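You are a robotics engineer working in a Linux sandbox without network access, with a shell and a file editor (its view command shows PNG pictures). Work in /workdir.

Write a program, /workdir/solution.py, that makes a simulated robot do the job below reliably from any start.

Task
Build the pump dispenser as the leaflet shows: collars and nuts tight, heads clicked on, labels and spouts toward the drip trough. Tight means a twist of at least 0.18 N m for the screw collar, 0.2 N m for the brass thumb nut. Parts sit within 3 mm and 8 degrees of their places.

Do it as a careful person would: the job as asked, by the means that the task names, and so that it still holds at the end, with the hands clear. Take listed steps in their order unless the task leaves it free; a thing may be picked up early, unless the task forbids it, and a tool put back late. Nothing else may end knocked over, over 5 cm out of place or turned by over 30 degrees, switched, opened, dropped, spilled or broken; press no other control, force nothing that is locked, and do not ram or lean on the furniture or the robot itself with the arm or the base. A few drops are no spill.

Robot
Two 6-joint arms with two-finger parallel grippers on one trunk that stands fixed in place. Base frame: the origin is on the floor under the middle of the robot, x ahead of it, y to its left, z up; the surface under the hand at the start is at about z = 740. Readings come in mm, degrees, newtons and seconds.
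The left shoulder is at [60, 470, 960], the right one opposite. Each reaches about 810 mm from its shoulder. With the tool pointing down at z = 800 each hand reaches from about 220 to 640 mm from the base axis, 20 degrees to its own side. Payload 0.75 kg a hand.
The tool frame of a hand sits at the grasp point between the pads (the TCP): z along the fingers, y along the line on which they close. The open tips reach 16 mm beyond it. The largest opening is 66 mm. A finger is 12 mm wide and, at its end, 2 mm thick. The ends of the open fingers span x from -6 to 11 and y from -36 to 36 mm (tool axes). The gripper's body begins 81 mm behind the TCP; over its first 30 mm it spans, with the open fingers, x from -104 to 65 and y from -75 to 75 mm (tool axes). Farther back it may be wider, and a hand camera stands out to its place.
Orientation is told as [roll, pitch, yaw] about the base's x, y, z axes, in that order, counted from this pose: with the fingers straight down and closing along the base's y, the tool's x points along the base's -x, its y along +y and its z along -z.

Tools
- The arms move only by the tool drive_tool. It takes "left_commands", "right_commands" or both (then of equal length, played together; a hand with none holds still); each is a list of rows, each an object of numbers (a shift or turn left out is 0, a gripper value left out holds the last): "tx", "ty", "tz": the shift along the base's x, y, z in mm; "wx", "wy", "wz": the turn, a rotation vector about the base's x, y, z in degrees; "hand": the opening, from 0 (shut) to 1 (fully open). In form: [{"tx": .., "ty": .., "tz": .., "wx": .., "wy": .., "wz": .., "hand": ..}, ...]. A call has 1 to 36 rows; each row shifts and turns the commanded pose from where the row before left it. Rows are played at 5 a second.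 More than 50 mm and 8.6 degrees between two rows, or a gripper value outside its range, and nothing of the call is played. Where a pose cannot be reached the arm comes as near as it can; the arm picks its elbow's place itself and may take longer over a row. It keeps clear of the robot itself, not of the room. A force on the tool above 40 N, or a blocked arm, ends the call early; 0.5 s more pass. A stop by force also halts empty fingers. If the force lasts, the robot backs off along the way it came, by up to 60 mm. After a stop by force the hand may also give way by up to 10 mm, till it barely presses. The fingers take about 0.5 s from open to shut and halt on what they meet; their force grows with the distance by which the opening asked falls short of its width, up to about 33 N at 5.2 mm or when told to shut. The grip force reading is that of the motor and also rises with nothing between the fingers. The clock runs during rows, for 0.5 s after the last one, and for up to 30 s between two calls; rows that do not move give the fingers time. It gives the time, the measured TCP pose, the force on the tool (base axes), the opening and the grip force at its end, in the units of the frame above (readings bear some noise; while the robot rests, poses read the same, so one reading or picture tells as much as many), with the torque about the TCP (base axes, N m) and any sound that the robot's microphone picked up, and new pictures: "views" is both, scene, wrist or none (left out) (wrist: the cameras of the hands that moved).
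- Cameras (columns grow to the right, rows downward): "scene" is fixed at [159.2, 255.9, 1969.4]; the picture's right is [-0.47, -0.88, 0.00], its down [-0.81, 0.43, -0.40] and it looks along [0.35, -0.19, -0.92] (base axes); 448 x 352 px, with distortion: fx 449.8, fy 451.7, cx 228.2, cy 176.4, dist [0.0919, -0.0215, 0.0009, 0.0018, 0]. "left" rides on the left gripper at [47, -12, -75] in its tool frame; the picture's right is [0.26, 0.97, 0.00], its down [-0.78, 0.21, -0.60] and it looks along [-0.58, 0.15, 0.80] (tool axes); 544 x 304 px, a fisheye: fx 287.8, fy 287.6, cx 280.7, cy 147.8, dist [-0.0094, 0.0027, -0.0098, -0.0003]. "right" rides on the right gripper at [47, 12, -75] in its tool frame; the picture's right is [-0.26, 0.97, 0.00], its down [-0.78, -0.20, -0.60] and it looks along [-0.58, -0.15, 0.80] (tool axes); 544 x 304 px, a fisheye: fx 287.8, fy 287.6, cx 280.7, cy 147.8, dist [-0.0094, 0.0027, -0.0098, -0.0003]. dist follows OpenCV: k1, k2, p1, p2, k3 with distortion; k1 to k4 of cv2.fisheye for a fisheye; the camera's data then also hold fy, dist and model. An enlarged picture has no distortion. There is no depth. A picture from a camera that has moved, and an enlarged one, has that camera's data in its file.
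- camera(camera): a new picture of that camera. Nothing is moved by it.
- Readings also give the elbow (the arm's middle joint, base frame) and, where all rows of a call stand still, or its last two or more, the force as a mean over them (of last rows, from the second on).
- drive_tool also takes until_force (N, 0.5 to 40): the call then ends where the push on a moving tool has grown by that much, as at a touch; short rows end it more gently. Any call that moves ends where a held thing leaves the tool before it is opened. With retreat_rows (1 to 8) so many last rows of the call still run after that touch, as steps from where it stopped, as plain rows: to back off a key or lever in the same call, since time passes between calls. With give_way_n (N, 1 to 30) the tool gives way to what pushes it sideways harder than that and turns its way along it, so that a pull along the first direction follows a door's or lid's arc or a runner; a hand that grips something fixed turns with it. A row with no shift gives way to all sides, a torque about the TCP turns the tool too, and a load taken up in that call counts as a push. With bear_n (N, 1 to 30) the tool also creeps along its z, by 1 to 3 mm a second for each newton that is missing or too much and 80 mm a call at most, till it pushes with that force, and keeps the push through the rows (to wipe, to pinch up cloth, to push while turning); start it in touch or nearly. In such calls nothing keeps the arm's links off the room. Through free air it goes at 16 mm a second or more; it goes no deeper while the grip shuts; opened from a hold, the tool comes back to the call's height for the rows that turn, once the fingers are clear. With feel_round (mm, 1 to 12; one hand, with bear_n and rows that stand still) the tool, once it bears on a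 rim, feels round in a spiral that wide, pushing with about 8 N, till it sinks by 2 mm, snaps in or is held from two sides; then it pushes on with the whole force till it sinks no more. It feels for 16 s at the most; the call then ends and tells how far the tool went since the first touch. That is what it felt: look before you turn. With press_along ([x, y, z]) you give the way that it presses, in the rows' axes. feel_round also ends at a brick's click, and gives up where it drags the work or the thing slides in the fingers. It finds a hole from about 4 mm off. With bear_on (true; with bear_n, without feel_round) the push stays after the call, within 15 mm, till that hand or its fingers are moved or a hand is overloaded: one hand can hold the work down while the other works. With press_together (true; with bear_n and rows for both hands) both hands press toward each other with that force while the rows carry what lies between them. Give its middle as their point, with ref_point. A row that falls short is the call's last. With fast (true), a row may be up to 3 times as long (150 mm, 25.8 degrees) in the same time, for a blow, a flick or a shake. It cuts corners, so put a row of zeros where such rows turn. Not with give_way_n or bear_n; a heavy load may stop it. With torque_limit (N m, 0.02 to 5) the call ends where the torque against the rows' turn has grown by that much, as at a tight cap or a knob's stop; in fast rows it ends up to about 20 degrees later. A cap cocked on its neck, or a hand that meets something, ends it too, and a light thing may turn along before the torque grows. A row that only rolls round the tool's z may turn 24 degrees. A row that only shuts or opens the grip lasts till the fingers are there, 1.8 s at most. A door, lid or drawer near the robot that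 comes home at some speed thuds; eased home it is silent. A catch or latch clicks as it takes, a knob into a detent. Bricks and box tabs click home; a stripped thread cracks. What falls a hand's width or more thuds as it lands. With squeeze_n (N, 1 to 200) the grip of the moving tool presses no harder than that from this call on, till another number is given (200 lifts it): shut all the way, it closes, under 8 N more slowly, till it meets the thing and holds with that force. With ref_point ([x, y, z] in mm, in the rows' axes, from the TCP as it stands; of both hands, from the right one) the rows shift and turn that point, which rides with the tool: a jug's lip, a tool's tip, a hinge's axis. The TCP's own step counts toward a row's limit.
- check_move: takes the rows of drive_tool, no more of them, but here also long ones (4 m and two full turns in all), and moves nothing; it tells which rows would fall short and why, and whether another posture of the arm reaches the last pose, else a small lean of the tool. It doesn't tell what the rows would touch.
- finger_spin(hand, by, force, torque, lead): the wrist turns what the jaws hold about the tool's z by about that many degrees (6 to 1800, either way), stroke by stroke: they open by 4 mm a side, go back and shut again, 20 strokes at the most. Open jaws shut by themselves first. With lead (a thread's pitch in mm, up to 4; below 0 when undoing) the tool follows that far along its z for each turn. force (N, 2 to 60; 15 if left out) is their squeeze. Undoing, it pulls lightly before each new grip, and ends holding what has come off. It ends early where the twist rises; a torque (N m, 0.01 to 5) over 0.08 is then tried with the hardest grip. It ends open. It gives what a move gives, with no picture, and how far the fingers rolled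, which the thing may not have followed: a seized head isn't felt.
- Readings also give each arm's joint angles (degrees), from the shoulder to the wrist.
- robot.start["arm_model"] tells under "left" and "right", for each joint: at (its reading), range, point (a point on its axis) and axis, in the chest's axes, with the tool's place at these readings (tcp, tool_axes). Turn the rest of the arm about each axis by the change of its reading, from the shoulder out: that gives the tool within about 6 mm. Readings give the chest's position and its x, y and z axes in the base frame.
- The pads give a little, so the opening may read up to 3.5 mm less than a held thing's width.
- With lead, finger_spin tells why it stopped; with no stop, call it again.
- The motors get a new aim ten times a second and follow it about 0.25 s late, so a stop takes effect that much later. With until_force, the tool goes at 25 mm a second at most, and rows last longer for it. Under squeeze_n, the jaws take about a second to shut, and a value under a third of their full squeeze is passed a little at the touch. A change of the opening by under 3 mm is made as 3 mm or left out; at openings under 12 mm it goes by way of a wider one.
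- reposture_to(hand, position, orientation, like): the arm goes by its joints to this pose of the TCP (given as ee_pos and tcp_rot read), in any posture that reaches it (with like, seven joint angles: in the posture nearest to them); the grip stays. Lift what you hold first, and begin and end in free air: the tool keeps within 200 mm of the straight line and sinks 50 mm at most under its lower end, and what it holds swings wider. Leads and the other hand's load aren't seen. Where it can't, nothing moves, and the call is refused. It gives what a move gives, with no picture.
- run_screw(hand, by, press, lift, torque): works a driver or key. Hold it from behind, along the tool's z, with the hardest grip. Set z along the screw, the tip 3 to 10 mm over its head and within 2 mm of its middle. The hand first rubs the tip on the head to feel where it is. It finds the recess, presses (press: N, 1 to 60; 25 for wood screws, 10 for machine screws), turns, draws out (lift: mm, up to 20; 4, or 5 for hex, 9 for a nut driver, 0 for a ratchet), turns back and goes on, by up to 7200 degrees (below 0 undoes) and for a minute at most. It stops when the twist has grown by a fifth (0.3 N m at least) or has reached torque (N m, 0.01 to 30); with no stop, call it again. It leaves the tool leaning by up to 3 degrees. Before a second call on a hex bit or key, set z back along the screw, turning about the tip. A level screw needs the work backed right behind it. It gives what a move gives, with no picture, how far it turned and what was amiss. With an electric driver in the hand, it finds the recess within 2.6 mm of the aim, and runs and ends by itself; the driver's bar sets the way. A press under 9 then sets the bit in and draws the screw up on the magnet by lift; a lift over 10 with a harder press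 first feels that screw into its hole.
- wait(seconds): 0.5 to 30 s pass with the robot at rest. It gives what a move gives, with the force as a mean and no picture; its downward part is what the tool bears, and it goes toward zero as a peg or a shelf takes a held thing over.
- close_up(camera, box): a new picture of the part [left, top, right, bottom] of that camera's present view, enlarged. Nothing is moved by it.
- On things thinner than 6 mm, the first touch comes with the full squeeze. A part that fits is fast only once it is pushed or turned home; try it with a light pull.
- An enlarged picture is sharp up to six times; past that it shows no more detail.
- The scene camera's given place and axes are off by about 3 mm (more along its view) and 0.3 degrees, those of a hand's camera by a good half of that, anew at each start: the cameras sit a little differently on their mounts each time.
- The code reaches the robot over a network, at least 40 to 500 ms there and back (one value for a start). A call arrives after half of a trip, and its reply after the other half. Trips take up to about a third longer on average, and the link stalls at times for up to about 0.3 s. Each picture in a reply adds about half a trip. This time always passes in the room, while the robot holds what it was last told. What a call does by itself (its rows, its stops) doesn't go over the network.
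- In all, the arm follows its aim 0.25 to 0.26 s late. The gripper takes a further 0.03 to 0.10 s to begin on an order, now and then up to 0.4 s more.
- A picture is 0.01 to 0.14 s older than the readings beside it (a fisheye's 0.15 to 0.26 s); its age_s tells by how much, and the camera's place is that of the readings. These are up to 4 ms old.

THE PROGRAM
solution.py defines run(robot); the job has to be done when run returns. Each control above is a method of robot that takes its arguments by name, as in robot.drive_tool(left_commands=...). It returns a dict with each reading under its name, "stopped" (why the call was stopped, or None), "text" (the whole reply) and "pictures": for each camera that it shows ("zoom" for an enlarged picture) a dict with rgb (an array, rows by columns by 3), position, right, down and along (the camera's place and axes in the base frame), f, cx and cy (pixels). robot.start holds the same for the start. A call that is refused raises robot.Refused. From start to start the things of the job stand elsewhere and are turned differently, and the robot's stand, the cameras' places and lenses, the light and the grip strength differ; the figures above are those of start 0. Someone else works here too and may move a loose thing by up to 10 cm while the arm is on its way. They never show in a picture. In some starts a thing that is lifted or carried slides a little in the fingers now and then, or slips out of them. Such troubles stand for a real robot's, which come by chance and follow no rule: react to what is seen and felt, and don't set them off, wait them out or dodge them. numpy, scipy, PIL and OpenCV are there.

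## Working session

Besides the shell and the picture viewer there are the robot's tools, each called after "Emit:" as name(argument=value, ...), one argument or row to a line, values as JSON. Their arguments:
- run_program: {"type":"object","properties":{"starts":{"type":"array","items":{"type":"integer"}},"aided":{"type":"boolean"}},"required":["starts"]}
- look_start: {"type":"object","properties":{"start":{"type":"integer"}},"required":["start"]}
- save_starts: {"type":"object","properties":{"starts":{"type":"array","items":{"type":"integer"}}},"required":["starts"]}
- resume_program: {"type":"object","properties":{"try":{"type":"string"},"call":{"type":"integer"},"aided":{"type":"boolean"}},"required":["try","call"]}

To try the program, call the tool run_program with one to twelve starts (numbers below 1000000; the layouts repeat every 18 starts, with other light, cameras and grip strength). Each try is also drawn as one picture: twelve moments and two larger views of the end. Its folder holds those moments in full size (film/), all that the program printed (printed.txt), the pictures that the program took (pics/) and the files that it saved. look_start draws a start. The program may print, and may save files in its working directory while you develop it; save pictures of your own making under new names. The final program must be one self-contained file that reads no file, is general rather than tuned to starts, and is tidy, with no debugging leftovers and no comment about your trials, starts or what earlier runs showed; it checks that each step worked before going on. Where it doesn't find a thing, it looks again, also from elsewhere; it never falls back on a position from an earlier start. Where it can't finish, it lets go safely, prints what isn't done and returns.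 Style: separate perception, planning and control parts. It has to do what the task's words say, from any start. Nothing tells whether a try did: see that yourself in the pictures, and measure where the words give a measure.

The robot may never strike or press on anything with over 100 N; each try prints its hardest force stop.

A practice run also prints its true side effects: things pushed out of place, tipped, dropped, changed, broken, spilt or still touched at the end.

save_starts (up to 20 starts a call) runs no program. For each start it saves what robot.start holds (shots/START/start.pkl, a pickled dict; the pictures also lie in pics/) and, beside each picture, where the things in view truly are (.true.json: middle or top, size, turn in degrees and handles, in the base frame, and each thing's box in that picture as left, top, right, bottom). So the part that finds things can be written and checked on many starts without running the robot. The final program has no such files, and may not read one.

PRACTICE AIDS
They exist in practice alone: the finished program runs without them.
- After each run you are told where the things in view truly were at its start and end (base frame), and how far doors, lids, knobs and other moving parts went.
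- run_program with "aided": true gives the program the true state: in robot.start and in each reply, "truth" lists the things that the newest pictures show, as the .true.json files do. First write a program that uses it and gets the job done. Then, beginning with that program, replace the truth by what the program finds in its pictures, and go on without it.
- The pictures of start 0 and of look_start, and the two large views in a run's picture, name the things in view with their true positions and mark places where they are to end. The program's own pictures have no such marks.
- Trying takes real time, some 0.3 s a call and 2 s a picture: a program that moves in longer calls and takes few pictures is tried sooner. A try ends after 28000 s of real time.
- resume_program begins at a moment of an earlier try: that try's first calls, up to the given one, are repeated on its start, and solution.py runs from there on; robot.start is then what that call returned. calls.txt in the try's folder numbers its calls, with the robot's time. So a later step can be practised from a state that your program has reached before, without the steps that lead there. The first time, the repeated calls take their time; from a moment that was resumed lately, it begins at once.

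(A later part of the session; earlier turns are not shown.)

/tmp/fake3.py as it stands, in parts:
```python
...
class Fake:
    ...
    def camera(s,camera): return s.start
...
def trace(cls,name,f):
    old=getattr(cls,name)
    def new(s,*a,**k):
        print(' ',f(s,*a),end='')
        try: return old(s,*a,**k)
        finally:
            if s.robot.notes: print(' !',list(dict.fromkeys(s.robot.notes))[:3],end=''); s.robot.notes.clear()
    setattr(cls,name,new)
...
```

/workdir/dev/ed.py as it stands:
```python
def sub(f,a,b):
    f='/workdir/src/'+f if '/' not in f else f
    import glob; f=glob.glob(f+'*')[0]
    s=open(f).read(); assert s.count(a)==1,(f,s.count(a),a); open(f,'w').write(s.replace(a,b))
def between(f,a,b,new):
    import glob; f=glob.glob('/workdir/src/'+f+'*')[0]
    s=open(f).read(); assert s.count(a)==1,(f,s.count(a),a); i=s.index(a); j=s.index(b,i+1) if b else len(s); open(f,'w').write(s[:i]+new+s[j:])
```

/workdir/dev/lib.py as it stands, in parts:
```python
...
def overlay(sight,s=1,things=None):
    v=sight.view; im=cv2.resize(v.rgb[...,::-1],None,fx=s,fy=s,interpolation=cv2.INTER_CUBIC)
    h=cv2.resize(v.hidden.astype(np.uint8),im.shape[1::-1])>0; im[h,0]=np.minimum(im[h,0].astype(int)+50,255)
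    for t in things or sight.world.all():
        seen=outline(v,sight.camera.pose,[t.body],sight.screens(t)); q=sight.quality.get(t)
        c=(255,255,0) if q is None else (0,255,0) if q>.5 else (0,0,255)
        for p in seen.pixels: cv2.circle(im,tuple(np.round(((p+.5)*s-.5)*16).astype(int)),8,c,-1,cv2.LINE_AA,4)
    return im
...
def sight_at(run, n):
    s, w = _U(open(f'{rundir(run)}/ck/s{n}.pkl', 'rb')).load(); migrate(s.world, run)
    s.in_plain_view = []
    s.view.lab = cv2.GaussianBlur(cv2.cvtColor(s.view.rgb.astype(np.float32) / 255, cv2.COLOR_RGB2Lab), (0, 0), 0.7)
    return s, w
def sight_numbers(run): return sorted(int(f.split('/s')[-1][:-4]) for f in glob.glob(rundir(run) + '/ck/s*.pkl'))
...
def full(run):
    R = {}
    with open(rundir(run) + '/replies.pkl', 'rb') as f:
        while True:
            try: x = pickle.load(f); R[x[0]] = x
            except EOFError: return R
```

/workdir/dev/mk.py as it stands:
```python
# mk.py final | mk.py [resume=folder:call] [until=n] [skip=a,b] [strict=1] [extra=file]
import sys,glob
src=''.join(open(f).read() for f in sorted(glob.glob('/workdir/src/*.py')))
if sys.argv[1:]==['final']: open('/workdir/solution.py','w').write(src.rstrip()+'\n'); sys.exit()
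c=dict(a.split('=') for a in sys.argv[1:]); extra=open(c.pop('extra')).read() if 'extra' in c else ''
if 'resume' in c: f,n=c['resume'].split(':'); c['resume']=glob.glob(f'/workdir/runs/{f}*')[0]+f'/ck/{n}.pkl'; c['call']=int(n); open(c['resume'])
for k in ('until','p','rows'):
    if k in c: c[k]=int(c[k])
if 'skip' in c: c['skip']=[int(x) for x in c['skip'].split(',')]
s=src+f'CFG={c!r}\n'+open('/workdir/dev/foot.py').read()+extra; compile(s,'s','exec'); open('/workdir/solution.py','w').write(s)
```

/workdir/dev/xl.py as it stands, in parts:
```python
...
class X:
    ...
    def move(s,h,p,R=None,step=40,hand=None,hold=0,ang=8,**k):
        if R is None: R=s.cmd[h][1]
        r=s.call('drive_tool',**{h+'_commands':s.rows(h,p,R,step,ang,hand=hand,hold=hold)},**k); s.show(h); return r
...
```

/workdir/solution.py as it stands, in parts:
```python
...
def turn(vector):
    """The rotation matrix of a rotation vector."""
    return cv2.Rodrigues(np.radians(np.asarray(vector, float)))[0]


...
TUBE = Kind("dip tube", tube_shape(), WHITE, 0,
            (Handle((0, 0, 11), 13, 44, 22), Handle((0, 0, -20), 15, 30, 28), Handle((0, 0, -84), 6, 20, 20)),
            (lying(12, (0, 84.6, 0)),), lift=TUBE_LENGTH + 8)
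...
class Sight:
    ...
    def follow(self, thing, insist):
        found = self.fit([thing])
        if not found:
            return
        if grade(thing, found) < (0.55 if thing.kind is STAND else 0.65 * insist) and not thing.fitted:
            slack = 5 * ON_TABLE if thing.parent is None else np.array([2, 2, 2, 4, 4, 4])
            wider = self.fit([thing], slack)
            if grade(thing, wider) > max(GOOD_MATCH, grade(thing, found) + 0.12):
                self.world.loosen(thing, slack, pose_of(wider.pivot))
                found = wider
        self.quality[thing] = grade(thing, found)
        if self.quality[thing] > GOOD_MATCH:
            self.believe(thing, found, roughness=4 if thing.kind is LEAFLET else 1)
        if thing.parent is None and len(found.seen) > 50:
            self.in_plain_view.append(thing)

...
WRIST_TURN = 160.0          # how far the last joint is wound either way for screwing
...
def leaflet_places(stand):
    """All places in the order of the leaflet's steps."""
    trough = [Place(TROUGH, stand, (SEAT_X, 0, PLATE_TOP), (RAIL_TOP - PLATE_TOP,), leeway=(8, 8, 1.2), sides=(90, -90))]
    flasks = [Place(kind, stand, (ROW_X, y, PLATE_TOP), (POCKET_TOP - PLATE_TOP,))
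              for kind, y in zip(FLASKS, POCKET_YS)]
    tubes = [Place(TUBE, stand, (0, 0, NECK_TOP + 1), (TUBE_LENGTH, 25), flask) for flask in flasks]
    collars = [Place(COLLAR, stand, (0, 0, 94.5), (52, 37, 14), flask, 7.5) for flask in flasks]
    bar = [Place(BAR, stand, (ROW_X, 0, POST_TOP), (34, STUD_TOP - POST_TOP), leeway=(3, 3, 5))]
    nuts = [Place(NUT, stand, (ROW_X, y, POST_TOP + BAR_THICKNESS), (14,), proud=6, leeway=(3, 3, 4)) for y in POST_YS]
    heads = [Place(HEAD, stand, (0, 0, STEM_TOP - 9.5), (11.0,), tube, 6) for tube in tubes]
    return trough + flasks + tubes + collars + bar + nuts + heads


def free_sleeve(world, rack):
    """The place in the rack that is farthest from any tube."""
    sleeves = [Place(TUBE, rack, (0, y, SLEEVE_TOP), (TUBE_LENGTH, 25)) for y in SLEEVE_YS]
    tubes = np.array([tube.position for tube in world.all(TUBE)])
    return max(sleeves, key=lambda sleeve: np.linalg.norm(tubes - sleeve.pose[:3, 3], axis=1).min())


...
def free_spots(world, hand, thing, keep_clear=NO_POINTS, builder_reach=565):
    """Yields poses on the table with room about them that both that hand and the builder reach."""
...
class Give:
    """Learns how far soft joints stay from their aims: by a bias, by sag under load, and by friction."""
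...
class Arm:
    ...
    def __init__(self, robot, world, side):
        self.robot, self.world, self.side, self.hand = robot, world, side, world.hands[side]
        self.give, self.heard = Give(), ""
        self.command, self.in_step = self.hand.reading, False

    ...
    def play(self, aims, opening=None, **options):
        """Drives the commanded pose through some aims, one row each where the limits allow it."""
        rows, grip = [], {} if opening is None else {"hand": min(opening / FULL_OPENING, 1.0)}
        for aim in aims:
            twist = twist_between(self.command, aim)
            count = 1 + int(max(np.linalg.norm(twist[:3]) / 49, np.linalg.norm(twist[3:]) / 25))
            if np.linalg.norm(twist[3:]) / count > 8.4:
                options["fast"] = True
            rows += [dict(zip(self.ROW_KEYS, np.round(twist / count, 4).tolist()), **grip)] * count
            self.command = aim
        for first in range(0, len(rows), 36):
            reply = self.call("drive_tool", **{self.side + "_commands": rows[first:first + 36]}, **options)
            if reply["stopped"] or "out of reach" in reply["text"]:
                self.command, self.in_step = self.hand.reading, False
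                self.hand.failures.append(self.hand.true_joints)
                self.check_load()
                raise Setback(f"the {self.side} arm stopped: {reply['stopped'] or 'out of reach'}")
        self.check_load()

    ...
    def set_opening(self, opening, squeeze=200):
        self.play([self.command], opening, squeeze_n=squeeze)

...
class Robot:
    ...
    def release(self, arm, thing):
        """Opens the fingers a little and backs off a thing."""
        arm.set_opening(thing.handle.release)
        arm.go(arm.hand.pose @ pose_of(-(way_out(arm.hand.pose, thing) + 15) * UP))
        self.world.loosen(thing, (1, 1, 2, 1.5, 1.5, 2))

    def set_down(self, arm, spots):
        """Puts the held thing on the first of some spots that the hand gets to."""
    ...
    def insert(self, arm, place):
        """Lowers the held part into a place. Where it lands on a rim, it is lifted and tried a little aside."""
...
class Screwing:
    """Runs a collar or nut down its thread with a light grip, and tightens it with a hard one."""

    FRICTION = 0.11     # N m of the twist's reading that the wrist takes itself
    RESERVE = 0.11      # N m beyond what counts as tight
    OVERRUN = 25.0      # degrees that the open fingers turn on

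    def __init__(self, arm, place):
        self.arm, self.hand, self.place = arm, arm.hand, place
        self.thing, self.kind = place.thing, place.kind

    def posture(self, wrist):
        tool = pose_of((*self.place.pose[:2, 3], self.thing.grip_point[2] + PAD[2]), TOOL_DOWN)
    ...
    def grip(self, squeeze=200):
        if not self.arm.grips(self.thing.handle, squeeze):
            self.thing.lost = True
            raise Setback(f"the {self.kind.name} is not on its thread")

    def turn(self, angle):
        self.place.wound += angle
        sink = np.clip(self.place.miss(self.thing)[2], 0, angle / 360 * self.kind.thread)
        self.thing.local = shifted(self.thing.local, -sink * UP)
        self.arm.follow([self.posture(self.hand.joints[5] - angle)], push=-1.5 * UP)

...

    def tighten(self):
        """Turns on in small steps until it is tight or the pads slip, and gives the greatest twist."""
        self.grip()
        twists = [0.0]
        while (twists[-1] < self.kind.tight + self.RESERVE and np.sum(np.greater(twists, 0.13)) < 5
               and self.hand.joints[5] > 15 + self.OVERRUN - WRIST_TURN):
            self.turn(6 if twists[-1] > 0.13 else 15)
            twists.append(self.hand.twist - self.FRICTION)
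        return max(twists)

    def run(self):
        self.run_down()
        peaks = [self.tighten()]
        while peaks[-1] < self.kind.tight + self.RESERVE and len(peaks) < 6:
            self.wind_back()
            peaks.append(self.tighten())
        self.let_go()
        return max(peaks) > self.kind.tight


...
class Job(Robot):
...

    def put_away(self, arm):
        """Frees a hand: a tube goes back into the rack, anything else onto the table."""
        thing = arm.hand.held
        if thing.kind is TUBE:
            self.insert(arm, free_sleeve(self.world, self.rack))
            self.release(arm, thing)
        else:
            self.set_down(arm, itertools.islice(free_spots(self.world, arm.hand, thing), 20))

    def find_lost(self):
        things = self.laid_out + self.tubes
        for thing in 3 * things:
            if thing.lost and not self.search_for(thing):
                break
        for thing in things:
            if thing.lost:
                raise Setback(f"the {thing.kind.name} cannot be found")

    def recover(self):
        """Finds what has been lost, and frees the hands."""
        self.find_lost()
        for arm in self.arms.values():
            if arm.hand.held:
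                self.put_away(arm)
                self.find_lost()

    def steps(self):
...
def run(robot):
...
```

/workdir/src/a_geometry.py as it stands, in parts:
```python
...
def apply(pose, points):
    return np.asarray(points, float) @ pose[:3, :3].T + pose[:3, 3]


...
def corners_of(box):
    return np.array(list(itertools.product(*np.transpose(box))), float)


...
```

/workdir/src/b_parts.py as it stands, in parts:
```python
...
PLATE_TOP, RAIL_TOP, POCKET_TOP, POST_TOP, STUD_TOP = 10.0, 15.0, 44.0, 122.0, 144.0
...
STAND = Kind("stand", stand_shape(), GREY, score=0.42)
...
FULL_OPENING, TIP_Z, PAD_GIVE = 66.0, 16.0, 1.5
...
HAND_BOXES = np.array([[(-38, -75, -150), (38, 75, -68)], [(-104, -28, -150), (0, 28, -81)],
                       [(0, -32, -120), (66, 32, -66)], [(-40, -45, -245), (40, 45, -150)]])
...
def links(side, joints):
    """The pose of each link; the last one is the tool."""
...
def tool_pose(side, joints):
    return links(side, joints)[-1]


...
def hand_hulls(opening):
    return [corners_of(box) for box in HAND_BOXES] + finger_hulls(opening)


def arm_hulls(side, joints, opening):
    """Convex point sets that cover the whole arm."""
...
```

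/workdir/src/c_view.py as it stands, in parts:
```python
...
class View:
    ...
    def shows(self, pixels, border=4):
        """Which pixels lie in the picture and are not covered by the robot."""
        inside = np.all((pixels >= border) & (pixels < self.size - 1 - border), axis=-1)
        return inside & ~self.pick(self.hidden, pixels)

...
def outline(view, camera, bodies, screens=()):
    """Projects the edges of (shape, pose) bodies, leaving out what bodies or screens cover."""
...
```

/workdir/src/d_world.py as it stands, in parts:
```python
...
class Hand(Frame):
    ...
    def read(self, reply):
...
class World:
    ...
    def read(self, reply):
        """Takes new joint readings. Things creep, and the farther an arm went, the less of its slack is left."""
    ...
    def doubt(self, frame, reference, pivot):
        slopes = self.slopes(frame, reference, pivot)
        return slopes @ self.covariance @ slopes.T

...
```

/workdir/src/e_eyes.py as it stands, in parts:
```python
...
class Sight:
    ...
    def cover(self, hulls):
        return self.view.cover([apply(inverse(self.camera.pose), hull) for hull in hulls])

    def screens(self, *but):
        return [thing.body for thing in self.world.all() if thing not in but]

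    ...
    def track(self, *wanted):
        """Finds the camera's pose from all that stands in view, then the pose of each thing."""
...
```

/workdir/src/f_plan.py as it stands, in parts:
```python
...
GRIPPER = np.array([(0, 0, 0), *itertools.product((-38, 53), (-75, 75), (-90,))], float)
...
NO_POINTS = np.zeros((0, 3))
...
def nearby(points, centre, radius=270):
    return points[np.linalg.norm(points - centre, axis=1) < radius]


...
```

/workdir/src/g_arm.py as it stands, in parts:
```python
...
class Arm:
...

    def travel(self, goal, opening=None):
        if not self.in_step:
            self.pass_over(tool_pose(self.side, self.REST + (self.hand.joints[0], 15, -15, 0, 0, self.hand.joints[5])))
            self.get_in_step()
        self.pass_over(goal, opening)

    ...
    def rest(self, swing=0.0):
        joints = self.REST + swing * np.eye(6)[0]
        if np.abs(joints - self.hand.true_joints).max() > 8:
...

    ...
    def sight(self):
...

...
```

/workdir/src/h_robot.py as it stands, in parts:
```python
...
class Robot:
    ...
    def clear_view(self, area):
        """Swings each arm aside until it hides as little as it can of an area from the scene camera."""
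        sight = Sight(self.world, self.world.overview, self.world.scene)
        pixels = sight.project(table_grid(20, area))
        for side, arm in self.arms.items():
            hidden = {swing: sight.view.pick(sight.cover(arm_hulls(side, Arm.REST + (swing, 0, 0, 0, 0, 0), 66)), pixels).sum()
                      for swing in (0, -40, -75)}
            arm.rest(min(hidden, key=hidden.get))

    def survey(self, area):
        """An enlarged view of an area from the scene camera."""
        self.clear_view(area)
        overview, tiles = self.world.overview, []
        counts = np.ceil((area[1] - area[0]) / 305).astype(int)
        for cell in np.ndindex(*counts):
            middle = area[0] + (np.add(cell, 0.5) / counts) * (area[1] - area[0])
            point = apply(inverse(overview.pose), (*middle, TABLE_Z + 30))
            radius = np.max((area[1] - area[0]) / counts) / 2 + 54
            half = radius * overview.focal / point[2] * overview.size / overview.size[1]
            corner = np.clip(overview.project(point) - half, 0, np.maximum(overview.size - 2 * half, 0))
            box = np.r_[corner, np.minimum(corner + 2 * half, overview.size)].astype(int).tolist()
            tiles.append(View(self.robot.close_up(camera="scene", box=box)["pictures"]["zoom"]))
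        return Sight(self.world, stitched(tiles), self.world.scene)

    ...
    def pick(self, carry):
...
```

```bash
cd /workdir && dev/lg 040_start42 606 626 130 | grep -v "miss\|opening 37"; echo; dev/lg 040_start42 906 922 130; echo; dev/lg 040_start74 294 299 250
```

```text
 606  1019   look 0.4s  nut 0.68 d0.7/1.9 stand -1.00 d1.0/0.3 | bar78
 607  1021   move l 28 touch err [-0.5 -0.2 -0.9  0.2  0.4 -0. ] [-1.7, 0.3, 2.1] tw 0.02
 608  1021   look 0.5s  nut 0.65 d0.4/0.5 stand -1.00 d0.4/0.2 | bar83 tub52
 609  1024   move l 7 touch err [ 2.  -2.7  5.2 -0.3 -0.3 -0. ] [0.1, 0.6, 11.8] tw -0.09
 609  1024 FINISH nut ck [ 0.3 -0.5 10.4]
 610  1025   opening 0 9 23.5 10.1
 611  1030   move l 4 touch err [-0.8 -1.9  1.6 -0.2 -0.4 -0.4] [3.7, -3.6, -1.6] tw 0.05
 612  1031   move l 0 touch err [ 0.2 -0.2  0.  -0.  -0.   0.1] [1.2, -0.5, -1.1] tw -0.06
 614  1033   move l 1 err [-0.3 -1.9  0.2 -0.1 -0.2 -0.4]  
 615  1038   > drive_tool {'fast': True} heard: thud
 615  1038   move l 2 err [-0.2  0.   1.2 -0.1  0.3  0.2]  
 616  1038   look 0.7s  nut 0.12 d1.1/0.6 stand -1.00 d0.8/0.1 | bar75 tub62
 617  1040   move l 3 err [ 0.8 -0.3 -0.4  0.1  0.   0. ]  
 618  1043   opening 0 9 5.5 9.1
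 618  1043 SETBACK the thumb nut is not on its thread
 620  1046   move l 29 err [ 0.6  0.5  2.5 -0.  -0.3 -0. ]  
 620  1046 RECOVER ck ['nut']
 621  1049   move l 246 err [-1.2  0.5  1.6  0.9 -0.2  0.2]  
 622  1050   move l 4 err [ 0.9 -0.3 -1.   0.3  0.   0. ]  
 623  1050   look 0.7s  | sta74 tro77 rac77 sha74 bod85 con71 bar81 tub67 tub74 tub73
 623  1050   recall nut False 0.18
 623  1050   find nut 0.59 [421. 300. 753.] -8 90
 624  1050   find nut 0.58 [419. 278. 753.] 171 90
 624  1050 PICK left nut [419. 278. 753.] cost 3.5 tilt 52
 625  1056   move l 174 err [ 1.6  1.8 -0.8 -0.2  0.1  0.2]  
 626  1058   move l 155 err [-1.1 -0.1 -1.3 -0.2  0.3 -0.4]  

 906  1573   move l 555 err [ 2.1 -0.1 -0.4 -0.1  0.2  0.4]  
 907  1576   move l 135 err [-0.6  0.4  4.1 -0.2  0.1 -0.5]  
 908  1576   look 0.5s  head 0.91 d1.0/0.5 | sta60 lea94 hea86
 909  1578   move l 24 err [-0.3 -0.1  1.1  0.  -0.1  0.1]  
 910  1578   look 0.0s  head 0.91 d0.5/0.1 | sta61 hea74
 911  1580   move l 20 err [-0.3 -0.8  0.9 -0.1 -0.1  0.1]  
 912  1580   look 0.1s  head 0.80 d0.5/0.0 | hea77
 913  1581   opening 0 200 21.8 29.1
 914  1583   move l 23 err [ 0.5 -0.1 -1.7  0.3  0.1 -0.1]  
 915  1588   > drive_tool  stopped in row 21 (left hand): the held thing left the tool; the commanded pose is now the measured one
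 915  1588 SETBACK the pump head slipped out of the fingers
 915  1588 RECOVER ck ['head']
 916  1591   move l 275 err [ 4.4 -3.  10.4 -1.6 -1.6 -0. ]  
 918  1594   move l 203 err [-1.6 -0.7  1.1 -0.1 -0.7 -0.4]  
 919  1595   move l 4 err [-1.1 -0.6 -2.3 -0.1  0.5  0.4]  
 920  1595   look 0.8s  | sta78 tro87 rac78 sha71 bod87 con75 bar74 lea97 tub67 tub72 tub73 nut58 nut69 hea23
 920  1595   find head 0.82 [493. 119. 740.] -38 0
 921  1595   find head 0.80 [493. 118. 740.] -38 0
 922  1595   look 0.7s  | sta74 tro78 rac74 sha72 bod86 con71 bar72 lea97 tub64 tub74 tub73 nut62 nut71 hea78
 922  1595   find head 0.77 [483. 158. 762.] 4 180

 294   535   opening 0 200 31.4 31.7
 295   537   move r 24 err [ 0.3  0.3 -0.7  0.  -0.2 -0.2]  
 296   543   move r 314 err [-0.5  2.3  2.3  0.1 -0.1 -0.3]  
 297   543   look 0.4s  colla 0.81 d1.8/5.1 | sta62 tro76 col86
 298   546   > drive_tool  right hand out of reach, approached as far as the arm can: row 4 (row 4: the arm would meet the robot's body; short by 6.0 mm and 0.0 degrees)
 298   546 SETBACK the right arm stopped: out of reach
 298   546 RECOVER ck []
 299   550   move r 352 err [ 0.7  3.1 13.2  2.1 -1.3 -0.2]  
```

```bash
cd /workdir && for k in nut head colla; do echo $k $(grep -h "FINISH $k" runs/03[237]_*/log.txt runs/040_*/log.txt | sed 's/.*[ -]\([0-9.]*\) *\]/\1/' | sort -n | tr '\n' ' '); done; cat dev/hs.py | head -20; dev/lg 040_start45 895 978 130 | grep -v "look\|move" | tail -42 | awk 'NR%3==0'; dev/lg 040_start97 845 866 130 | uniq -f2
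```

```text
nut 0.7 1.1 5.4 5.6 5.6 5.8 5.8 5.9 5.9 6. 6.1 6.2 6.2 6.2 6.3 6.3 6.3 6.4 6.5 6.5 6.6 6.6 6.6 6.6 6.8 6.8 6.8 6.8 6.9 6.9 7.1 7.1 7.1 7.1 7.1 7.2 7.2 7.2 7.2 7.3 7.3 7.4 7.4 7.4 7.4 7.5 7.5 7.7 7.7 7.7 7.9 8.2 8.2 8.2 8.8 9.1 9.7 10.4
head 0.3 0.3 0.3 0.3 0.3 0.4 0.4 0.4 0.4 0.4 0.4 0.5 5.3 5.7 5.7 5.7 5.7 5.8 5.8 5.9 6.2 6.3 6.5 6.5 6.6 6.6 6.6 6.6 6.6 6.6 6.7 6.7 6.8 6.8 6.9 6.9 6.9 7.1 7.1 7.2 7.2 7.2 7.2 7.2 7.2 7.3 7.3 7.3 7.3 7.3 7.3 7.4 7.4 7.4 7.4 7.4 7.5 7.5 7.5 7.6 7.6 7.6 7.6 7.6 7.6 7.6 7.7 7.7 7.7 7.7 7.8 7.8 7.8 7.9 8. 8.1 8.1 8.2 8.2 8.3 8.4 8.5 8.5 8.6
colla 5.7 5.8 6. 6. 6.1 6.1 6.1 6.2 6.2 6.4 6.4 6.4 6.4 6.5 6.6 6.6 6.6 6.6 6.6 6.7 6.7 6.7 6.8 6.8 6.8 6.8 6.8 6.9 6.9 7.1 7.1 7.3 7.7 8.4 8.5 8.8 8.8 8.9 8.9 9. 9.1 9.1 9.1 9.2 9.3 9.3 9.3 9.3 9.4 9.4 9.4 9.4 9.4 9.4 9.4 9.5 9.5 9.5 9.6 9.6 9.6 9.6 9.6 9.7 9.7 9.7 9.7 9.7 9.7 9.8 9.8 9.8 9.8 9.9 9.9 10.1 10.1 10.1 10.1 10.2 10.3 10.4 10.5 10.5 10.9 11.2
import sys,re,glob
for r in sys.argv[1:]:
  for d in sorted(glob.glob(f'/workdir/runs/{r}*')):
    print('==',d[-11:],end=''); on=False; last=''
    for l in open(d+'/log.txt'):
        if 'INSERT' in l: on=True; print('\n',l.split()[0],l.split()[3],end=': ')
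        elif 'FINISH' in l or 'SETBACK' in l: on=False
        elif 'DONE' in l: print(' => ',l.split('[')[1].split()[:3],end='')
        elif on and ' miss ' in l and 'touch' in last:
            m=l.split('[')[1].split(']')[0].split(); f=last.split('[')[2].split(']')[0].split(',')[2]
            print(f'{float(m[2]):.1f}({float(f):.0f})',end=' ')
        last=l
    print()
 925  1683   miss [ 1.  -2.6 16.  -0.1 -0.5 -0.1] 
 932  1692   miss [-0.  -1.9 15.4 -0.1 -0.  -0. ] 
 935  1696   miss [-0.1  1.1 15.   0.2  0.1 -0.1] 
 940  1702   miss [-0.5 -0.7 15.1  0.1  0.1  0.2] 
 943  1706   miss [ 1.7 -1.8 16.6  0.2 -0.2 -0.3] 
 948  1712   miss [ 1.9 -0.5 15.  -0.1 -0.1  0.2] 
 951  1717   miss [-2.5  0.3 15.4  0.1 -0.2 -0. ] 
 954  1721   miss [ 1.6  2.2 16.5  0.2 -0.5 -0. ] 
 957  1725   miss [-0.9 -0.6 15.1  0.2 -0.1  0.1] 
 962  1731   miss [-0.4  2.4 14.7  0.1 -0.1 -0.1] 
 967  1737   miss [ 1.7  0.9 17.4  0.  -0.1 -0.1] 
 972  1744   miss [-1.2 -1.4 14.1  0.2 -0.2 -0.2] 
 975  1748   miss [-2.2  2.1 15.  -0.1  0.2 -0. ] 
 976  1750 RECOVER ck []
 845  1702   move l 1 err [-0.3  0.5 -0.   0.2  0.  -0. ]  
 846  1702   look 0.2s  head 0.89 d0.0/0.1 stand 0.72 d0.1/0.0 tube -1.00 d0.1/0.1 | rac75 sha88 bod72 con65 bar94 tub58 tub55 nut
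 846  1702   miss [-0.2  0.5 15.   0.2 -0.1  0. ] 
 847  1705   move l 8 touch err [ 1.  -0.6  4.6 -0.3 -0.2  0.2] [-0.5, 0.0, 8.9] tw -0.06
 847  1705   miss [ 1.1 -0.6  7.6 -0.3 -0.3  0.2] 
 847  1705 FINISH head ck [ 0.2 -0.1  7.6]
 848  1706   move l 2 touch err [-0.9  0.5 -1.1  0.1  0.2 -0. ] [3.3, -0.6, 10.3] tw -0.02
 849  1708   move l 1 touch err [ 0.   0.5 -1.1  0.2  0.1 -0. ] [3.2, -1.0, 15.0] tw -0.08
 850  1709   move l 3 touch err [-0.9  0.3 -3.1  0.1  0.5  0.1] [2.5, -1.1, 19.8] tw 0.05
 851  1711   move l 9 touch err [-3.   1.1 -8.8  0.5  1.1  0.2] [3.0, -3.2, 20.7] tw 0.03
 852  1712   > drive_tool  heard: snap
 852  1712   move l 14 touch err [ -4.2   3.  -13.3   1.    1.4  -0. ] [5.8, -4.4, 24.3] tw -0.05
 853  1714   move l 0 touch err [-0.3 -0.3  0.  -0.1  0.1  0. ] [-1.2, 1.0, -2.3] tw 0.01
 854  1715   opening 32 32.4 0.0
 855  1718   move l 58 err [-1.1 -1.  -0.8 -0.1  0.4  0. ]  
 856  1718   look 1.1s  head 0.77 d7.6/5.8 stand 0.77 d0.4/0.1 | rac76 sha69 bod76 con60 bar75 tub52 tub51 nut60
 856  1718   miss [-0.1  0.3  0.5 -0.9 -1.8  5.7] 
 857  1722   move l 119 err [-0.1 -0.7  1.8 -0.6  0.  -0.2]  
 858  1723   move l 2 err [-0.3  0.  -0.5 -0.1  0.1 -0.1]  
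 859  1723   look 1.5s  head 0.90 d1.2/2.7 stand 0.66 d0.7/0.1 | rac78 sha90 bod74 con47 bar91 lea95 tub60 tub62 nut64 nut82 col43
 859  1723   miss [ 1.   0.7 -0.1 -0.5 -4.4  6.3] 
 859  1723 SETBACK the pump head does not sit right
 859  1723   miss [-157.   -65.4 -146.7   -0.    -0.3   78.2] 
 859  1723   miss [ 1.   0.7 -0.1 -0.5 -4.4  6.3] 
 860  1728   move l 115 err [-1.1  0.1 -0.5  0.4 -0.2  0.2]  
 861  1730   move l 2 err [-0.3  0.  -0.5 -0.1  0.2  0.1]  
 862  1730   look 0.8s  head 0.89 d0.6/1.8 | sta72 rac78 bod76 con62 bar87 lea94 tub50 nut73
 863  1733   move l 21 err [-0.6  0.2 -0.7  0.1  0.3  0.3]  
 864  1733   look 0.9s  head 0.90 d0.5/0.2 | sta75 rac79 bod75 con65 bar93 lea93 nut66 col45 col73
 865  1736   move l 20 err [-0.   0.3 -0.3  0.1 -0.2 -0.1]  
 866  1736   look 0.2s  head 0.89 d0.2/0.1 | sta76 rac78 bod77 con70 bar93 lea92 nut67 col74
```

```bash
cd /workdir && python dev/hs.py 040 | grep "head\|nut" | sed 's/ => .*\]//; s/1[4-9]\.[0-9]([-0-5]*) //g; s/==.*//' | awk '{$1="";print}' | sort | tr '\n' ';' | sed 's/ head://g; s/ nut:/n/g'; python dev/hs.py 040 | awk '{n[$2]++; s[$2]+=gsub(/\(/,"(")} END{for(k in n) printf "%s %.1f; ", k, s[k]/n[k]}'
```

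```text
; 10.0(11) 9.7(12) 7.9(8); 10.1(15) 5.8(9); 10.2(12) 13.2(-1) 9.0(11) 7.4(7); 13.7(2) 9.5(13) 9.4(14) 13.9(-5) 9.4(14) 12.6(-4) 9.7(14) 11.6(-3) 6.6(7); 13.7(3) 9.9(14) 14.0(-6) 10.0(12) 13.9(-0) 9.5(13) 7.5(8); 5.8(8); 5.9(8); 6.0(6); 6.3(8); 6.9(6); 7.1(6); 7.2(5); 7.3(5); 7.3(6); 7.4(5); 7.6(6); 7.6(6); 7.6(9); 7.7(7); 7.8(7); 8.0(10); 8.4(11); 8.6(12) 5.7(9); 8.7(11) 8.5(9) 8.3(9); 8.8(5) 9.8(9) 7.6(5); 8.9(12) 9.1(10) 9.1(8) 9.8(12) 10.0(10) 7.4(6); 9.1(12) 7.1(8); 9.3(10) 9.8(6) 10.4(10) 10.2(9) 13.8(-2) 8.7(5) 10.8(8) 10.9(12) 8.7(5) 10.9(11) 10.6(12) 13.4(-3) 10.0(12) 10.5(12) 10.3(9) 10.8(11) 13.0(-4) 10.6(12) 9.7(10) 11.0(11) 10.5(12); 9.3(11) 13.5(-4) 7.5(8); 9.3(12) 6.6(7); 9.3(14) 5.7(7); 9.6(12) 7.2(7); 9.6(12) 9.1(10) 9.0(8) 9.3(10) 9.1(6) 9.4(11) 7.1(6); 9.6(13) 8.7(12) 9.6(14) 6.9(8); 9.7(14) 8.8(12) 6.7(8); 9.8(10) 9.7(13) 5.7(7); 9.9(14) 9.5(12) 9.5(12) 7.6(7);n 11.1(12);n 12.4(16) 5.7(2);n 14.6(19) 7.1(8);n 20.2(-1) 7.2(3);n 20.6(0) 6.7(6);n 20.7(1) 11.9(11) 8.8(5);n 20.8(2) 6.4(2);n 24.1(-2) 9.7(3);n 5.3(1);n 5.9(4);n 6.0(3);n 6.1(2);n 6.2(4);n 6.2(4);n 6.6(2);n 6.8(2);n 6.8(3);n 6.9(3);n 7.0(5);n 7.3(5);n 7.3(8);n 7.4(6);n 7.7(5);n 7.9(3);n 8.0(3);040_start97 0.0; head: 5.1; shamp: 3.0; 040_start42 0.0; 40_start123 0.0; 040_start90 0.0; 040_start45 0.0; 40_start116 0.0; nut: 2.3; tube: 5.0; 040_start74 0.0; 040_start65 0.0; colla: 6.2; 040_start57 0.0; body: 3.0; troug: 3.0; 040_start76 0.0; 040_start67 0.0; condi: 3.0; bar: 5.0; 40_start100 0.0; 
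```

```bash
cd /workdir && cat > /tmp/a.py <<'E'
exec(open('/workdir/dev/lib.py').read())
R=full('040_start74')
for n in (296,298):
    r=R[n][3]; print(n,r['right_ee_pos'],r['right_tcp_rot'],r['right_joint angles'],r['right_elbow'])
j=np.delete(r['right_joint angles'],2); T=tool_pose('right',j); print(apply(T,GRIPPER)[:,0].min(), [apply(T,corners_of(b))[:,0].min() for b in HAND_BOXES], links('right',j)[3][:3,3], r['left_ee_pos'])
E
python /tmp/a.py; grep -h "robot's body" runs/0[23]*/log.txt | cut -c1-200 | head; dev/lg 040_start90 262 272 150; dev/lg 040_start90 883 893 170
```

```text
296 [251.6, 103.3, 780.6] [0.8, 14.7, -174.3] [76.2, 63.8, 0.0, 38.7, -14.8, 73.7, -105.7] [131.0, -183.1, 1039.0]
298 [250.5, 102.8, 768.1] [1.1, 17.8, -173.8] [77.2, 63.7, 0.0, 42.0, -18.4, 70.3, -103.2] [125.0, -182.2, 1039.0]
179.68332545863814 [np.float64(161.1955679741232), np.float64(103.58809074011816), np.float64(210.78634539610647), np.float64(133.10569961147422)] [189.41  99.62 958.36] [356.8, 467.1, 1034.0]
   0     0 ["right hand would fall short: row 3 (row 3: the arm would meet the robot's body; short by 9.0 mm and 0.0 degrees; no clear posture reaches the last pose from here; it does with the tool tu
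 262   416   look 0.1s  tube 0.66 d0.4/1.0 | rac71
 263   418   move l 6 err [ 0.8  1.1 -4.   0.1  0.5  0.1]  
 264   418   look 0.0s  tube 0.74 d0.3/0.4 | rac66
 265   420   move l 2 err [-0.9  0.4 -4.4  0.1  0.7 -0. ]  
 266   420   look 0.0s  tube 0.72 d0.3/0.1 | rac60
 267   421   opening 0 200 22.4 32.7
 268   422   opening 44 44.5 0.1
 269   425   move l 61 err [ 0.8  1.3 -2.3 -0.1 -0.1  0.2]  
 269   425 SETBACK the fingers missed the dip tube
 269   425   miss [-14.7 131.2   1.   -0.1  -0.6   0. ] 
 269   425   miss [-8.3 64.  -0.3 -0.6  0.9 -0. ] 
 269   425   miss [262.9 150.3  -8.6  -0.1  -0.9  -0. ] 
 269   425 PICK left tube [683. 273. 849.] cost 4.8 tilt 36
 270   431   move l 50 err [-0.4 -0.9  1.1  0.3 -0.3 -0.6]  
 271   431   look 0.4s  tube 0.70 d1.7/0.8 | sta63 rac61 hea81
 272   434   move l 20 err [ 0.5  0.5  2.2 -0.  -0.2  0.2]  
 883  1504   move l 21 err [-0.6  0.7 -3.7  0.3  0.2 -0. ]  
 883  1504 INSERT head ck
 884  1508   move l 332 err [-2.6  1.  -1.9 -0.2 -0.3  0.1]  
 885  1508   look 0.1s  head 0.91 d0.1/0.6 stand -1.00 d0.5/0.1 tube -1.00 d0.4/0.1 | lea94 hea90
 886  1511   move l 1 err [-2.2  1.4 -2.   0.2  0.1  0.1]  
 887  1511   look 0.1s  head 0.74 d0.1/0.4 stand -1.00 d0.3/0.1 tube -1.00 d0.5/0.1 | rac85 hea77
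 887  1511 SETBACK the stand is not where it was
 887  1511 RECOVER ck ['stand']
 888  1514   move l 234 err [-2.5 -0.4  0.6  0.2 -0.1  0. ]  
 889  1514   look 0.0s  | rac78 hea94 hea95
 889  1514   find stand 0.76 [387. 188. 740.] 5 0
 890  1520   move l 263 err [-4.3  0.  -2.4 -0.3  0.7 -0.2]  
 891  1520   look 0.1s  head 0.91 d0.1/0.1 | 
 892  1522   move l 17 touch err [-0.8 -0.  -0.2  0.2  0.5  0.2] [-5.4, 1.5, 10.1] tw -0.04
 893  1523   opening 32 31.5 0.0
```

```bash
cd /workdir && cat > /tmp/a.py <<'E'
exec(open('/workdir/dev/lib.py').read())
for n in [n for n in sight_numbers('040_start90') if 815<n<888]:
    s,w=sight_at('040_start90',n); st=[t for t in s.world.things if t.kind is STAND][0]
    print(n,'%.0f'%np.trace(s.world.doubt(st,s.world.scene,st.position)[:2,:2]),len(outline(s.view,s.camera.pose,[st.body],s.screens(st))),end=' | ')
E
python /tmp/a.py; echo; grep -B14 "STEP 15" runs/040_start90/log.txt | cut -c1-150;  rm -f view/a.png; dev/ov 040_start90 2 600 885 887
```

```text
819 5 41 | 824 3 0 | 826 3 0 | 828 3 0 | 830 3 0 | 834 3 87 | 838 3 84 | 841 2 0 | 843 2 0 | 845 2 0 | 849 2 102 | 853 2 94 | 856 2 57 | 858 2 54 | 860 2 51 | 862 2 51 | 864 2 51 | 868 2 212 | 872 2 254 | 877 2 188 | 879 2 143 | 881 2 103 | 885 2 912 | 887 2 401 | 
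 811  1383   move l 0 touch err [-0.6 -0.2 -1.1  0.1  0.   0.3] [-3.8, 2.5, -1.2] tw 0.22
 811  1383   miss [-0.3 -0.1  1.  -0.5 -0.   0. ] 
 812  1385   move l 1 touch err [-1.2 -0.1 -1.   0.3  0.   0.2] [-2.4, 1.0, -0.2] tw 0.16
 812  1385   miss [-0.3 -0.1  0.9 -0.5 -0.   0. ] 
 813  1387   move l 0 touch err [-1.4 -0.3 -1.   0.3  0.1  1. ] [-2.2, 0.4, 0.5] tw 0.49
 814  1388   move l 0 touch err [-0.1  0.  -0.   0.1  0.  -0.1] [0.5, -1.3, -0.9] tw 0.00
 815  1389   opening 37 37.2 0.1
 816  1391   move l 3 err [ 0.4  0.4  1.4  0.1 -0.2 -0.1]  
 817  1392   opening 37 37.2 0.1
 818  1393   move l 23 err [ 0.5  0.4 -0.7  0.3 -0.  -0. ]  
 819  1393   look 1.0s  nut 0.63 d1.2/1.0 stand -1.00 d1.0/0.4 | rac75 bar78 tub58 hea81
 819  1393   miss [ 0.1 -0.2  1.1  0.3  0.5 -0. ] 
 819  1393   miss [ 0.1 -0.2  1.1  0.3  0.5 -0. ] 
 819  1393 DONE nut [ 0.1 -0.2  1.1  0.3  0.5 -0. ]
 819  1393 STEP 15 ck
```

View /workdir/view/a.png

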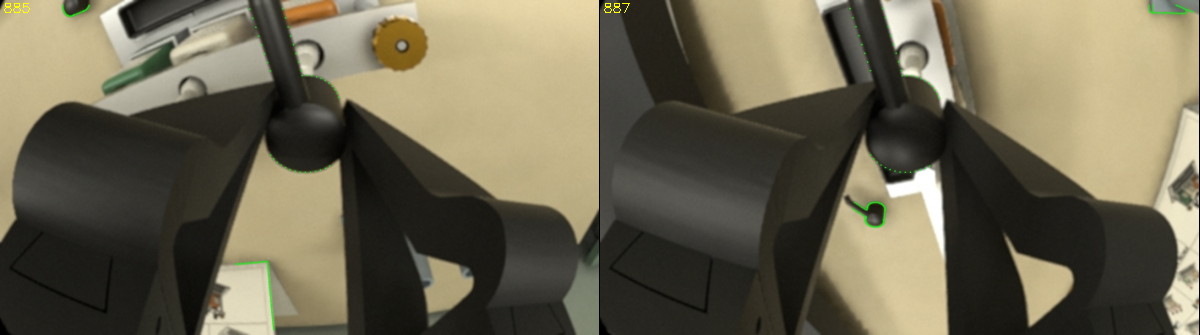

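```bash
cd /workdir && dev/lg 040_start90 876 881 170 | grep look; rm -f view/a.png; cat > /tmp/a.py <<'E'
exec(open('/workdir/dev/lib.py').read())
ims=[]
for n in (877,879):
    s,w=sight_at('040_start90',n); s.track(*w)
    for t in s.world.things: t.lost=False
    ims.append(overlay(s,1.2))
cv2.imwrite('/workdir/view/a.png',np.hstack(ims))
E
python /tmp/a.py
```

```text
 877  1496   look 0.6s  head 0.86 d0.5/0.4 | sta42
 879  1499   look 0.0s  head 0.86 d0.3/0.2 | hea81
 881  1501   look 0.0s  head 0.79 d0.4/0.1 | hea65
```

View /workdir/view/a.png

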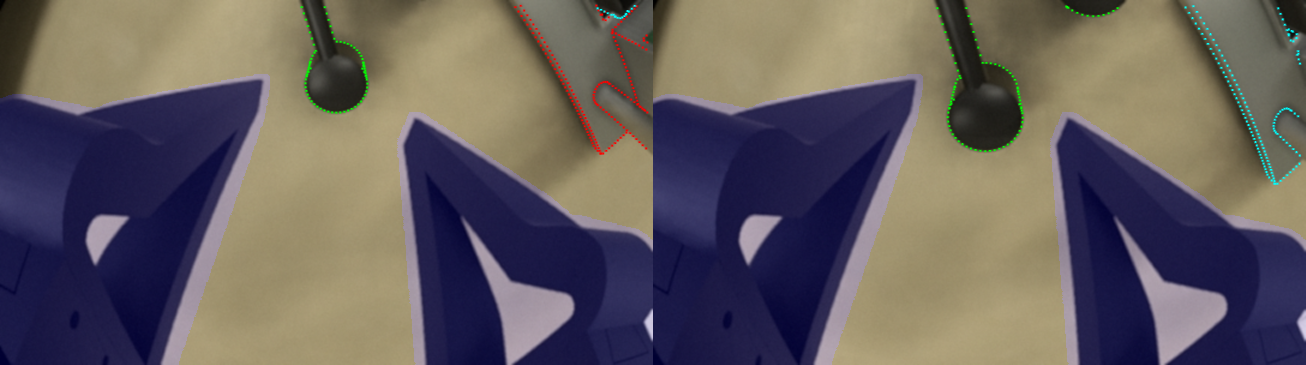

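```bash
cd /workdir && for s in 74 116 42 123 90 45; do echo $s; grep -h "DRAG\|  stand \[" runs/040_start$s/log.txt | cut -c1-120; done
```

```text
74
  35    65 DRAG left [527.5 119.5 740. ] 4 [-152.2   49.4    0. ] tilt 8 y -1
  43    88   stand [401.5 153.6 739.9] 19 19
  43    88 DRAG left [401.5 153.6 739.9] 19 [-49.7   5.2   0. ] tilt 0 y -1
  50   102   stand [362.5 154.  739.9] 20 -7
116
  63   112 DRAG left [601.8  39.1 740. ] -1 [-275.8   89.6    0. ] tilt 40 y -1
  72   137   stand [329.9 125.7 739.9] -2 -17
42
  65   105 DRAG left [574.9  65.2 740. ] 8 [-237.8   77.3    0. ] tilt 24 y -2
  73   127   stand [337.2 141.5 740. ] 10 -18
123
  80   138 DRAG left [579.2  87.3 740. ] 0 [-180.    0.    0.] tilt 24 y -0
  90   165   stand [391.6  95.3 739.9] -2 43
 109   195 DRAG left [391.4  96.  739.9] -2 [-8.4 79.6  0. ] tilt 8 y -4
 117   214   stand [381.6 164.9 739.9] 1 -16
90
  84   131 DRAG left [577.6  55.1 740. ] 5 [-186.1  135.2    0. ] tilt 32 y -1
  94   158   stand [392.1 186.3 740. ] 7 -20
45
  48    88 DRAG left [583.2 133.5 739.9] 22 [-133.8  148.6    0. ] tilt 16 y -3
  56   110   stand [457.1 273.4 739.9] 22 -12
  59   116 DRAG left [537.3 223.3 740. ] 39 [-80.3  89.2   0. ] tilt 8 y -4
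  67   135   stand [467.9 298.5 740. ] 47 -1
  67   135 DRAG left [467.9 298.5 740. ] 47 [-11.8  16.2   0. ] tilt 8 y -4
  74   149   stand [454.9 312.9 740. ] 49 -18
```

```bash
cd /workdir && cat > /tmp/e.py <<'E'
exec(open('/workdir/dev/ed.py').read())
sub('e','if thing.parent is None and len(found.seen) > 50:','if thing.parent is None and len(found.seen) > (250 if thing.kind is STAND else 50):')
sub('f','(14,), proud=6','(13,), proud=6')
between('i','    def tighten(self):','    def run(self):','''    def tighten(self):
        """Turns on in small steps until it is tight or the pads slip, and gives the greatest twist."""
        self.grip()
        start, twists = self.hand.position, [0.0]
        while twists[-1] < self.kind.tight + self.RESERVE and self.hand.joints[5] > 15 + self.OVERRUN - WRIST_TURN:
            self.turn(6 if twists[-1] > self.SEATED else 15)
            twists.append(self.hand.twist - self.FRICTION)
            if np.linalg.norm((self.hand.position - start)[:2]) > 3 or np.greater(twists, self.SEATED).sum() > 4:
                break
        return max(twists)

''')
sub('i','''    RESERVE = 0.11 ''','''    SEATED = 0.13       # N m from which on it is near its seat
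    RESERVE = 0.11 ''')
# fingers left shut on something after a setback
sub('g','''        self.give, self.heard = Give(), ""
''','''        self.give, self.heard, self.shut = Give(), "", False
''')
sub('g','''        for aim in aims:
            twist''','''        self.shut = self.shut if opening is None else opening == 0
        for aim in aims:
            twist''')
between('j','    def put_away(self, arm):','    def find_lost','''    def put_away(self, arm):
        """Frees a hand: a tube goes back into the rack, anything else that it carries onto the table."""
        thing = arm.hand.held
        if thing and thing.kind is TUBE:
            self.insert(arm, free_sleeve(self.world, self.rack))
            self.release(arm, thing)
        elif thing:
            self.set_down(arm, itertools.islice(free_spots(self.world, arm.hand, thing), 20))
        elif arm.shut:
            arm.set_opening(arm.hand.opening + 6)

''')
sub('j','''            if arm.hand.held:
                self.put_away(arm)
                self.find_lost()
''','''            self.put_away(arm)
            self.find_lost()
''')
sub('j','''                if arm.hand.held:
                    self.put_away(arm)
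''','''                self.put_away(arm)
''')
E
python /tmp/e.py; python dev/mk.py final; awk 'length>120{print FILENAME": "FNR": "$0}' src/*.py; python -m pyflakes solution.py 2>&1 | head
```

```text
src/e_eyes.py: 192:             score = found.quality * min(1, 5 * self.view.pick(mask, pixels).mean(), 1.5 * self.view.shows(pixels).mean())
src/f_plan.py: 67:     trough = [Place(TROUGH, stand, (SEAT_X, 0, PLATE_TOP), (RAIL_TOP - PLATE_TOP,), leeway=(8, 8, 1.2), sides=(90, -90))]
src/f_plan.py: 188:     body = np.vstack(hand_hulls(hand.opening) + ([apply(hand.held.local, hand.held.kind.shape.skin)] if hand.held else []))
src/h_robot.py: 24:             hidden = {swing: sight.view.pick(sight.cover(arm_hulls(side, Arm.REST + (swing, 0, 0, 0, 0, 0), 66)), pixels).sum()
src/h_robot.py: 82:         for spot in sorted(spots, key=lambda spot: np.linalg.norm(spot[:2] - middle) - 5 * len(nearby(hidden, spot, 130))):
python3.13: No module named pyflakes
```

```bash
cd /workdir && cp keep/src_v9/j_job.py src/j_job.py && cat > /tmp/e.py <<'E'
exec(open('/workdir/dev/ed.py').read())
sub('g','''    def travel(self, goal, opening=None):
''','''    def travel(self, goal, opening=None):
        """A long move. After a setback, the fingers first let go of whatever they are not meant to carry."""
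        if self.shut and not self.hand.held and self.hand.opening > 3:
            self.set_opening(self.hand.opening + 6)
''')
sub('e','''            score = found.quality * min(1, 5 * self.view.pick(mask, pixels).mean(), 1.5 * self.view.shows(pixels).mean())
''','''            coloured, shown = self.view.pick(mask, pixels).mean(), self.view.shows(pixels).mean()
            score = found.quality * min(1, 5 * coloured, 1.5 * shown)
''')
sub('f','''(RAIL_TOP - PLATE_TOP,), leeway=(8, 8, 1.2), sides=(90, -90))]''','''(RAIL_TOP - PLATE_TOP,),
                    leeway=(8, 8, 1.2), sides=(90, -90))]''')
sub('f','''    body = np.vstack(hand_hulls(hand.opening) + ([apply(hand.held.local, hand.held.kind.shape.skin)] if hand.held else []))
''','''    load = apply(hand.held.local, hand.held.kind.shape.skin) if hand.held else NO_POINTS
    body = np.vstack(hand_hulls(hand.opening) + [load])
''')
between('h','        for side, arm in self.arms.items():\n            hidden','    def survey','''
        def hidden(side, swing):
            hulls = arm_hulls(side, Arm.REST + (swing, 0, 0, 0, 0, 0), FULL_OPENING)
            return sight.view.pick(sight.cover(hulls), pixels).sum()

        for side, arm in self.arms.items():
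            arm.rest(min((0, -40, -75), key=functools.partial(hidden, side)))

''')
sub('h','''        for spot in sorted(spots, key=lambda spot: np.linalg.norm(spot[:2] - middle) - 5 * len(nearby(hidden, spot, 130))):
''','''        promise = [5 * len(nearby(hidden, spot, 130)) - np.linalg.norm(spot[:2] - middle) for spot in spots]
        for spot in spots[np.argsort(promise)[::-1]]:
''')
E
python /tmp/e.py; awk 'length>120{print FILENAME": "FNR}' src/*.py; python dev/fake.py 3 | tail -3 | cut -c1-200; rm -rf runs/0[012]*/pics runs/03[2-7]*/pics; cp -r src keep/src_v10; python dev/mk.py
```

```text
== 3  o  o  L:sham(0.2 t0)  >  L:cond(0.2 t0)  >  L:trou(1.4 t10)  >  DRAG left c4.2 y-1 t24 [-141.  127.]  L:trou(5.2 t0)   ! ['stand -0.1']  o ! ['stand -1.9']  o  o  L:sham(0.4 t0)    o  o  L:cond(
   sim 860s calls 397 cpu 43s
```

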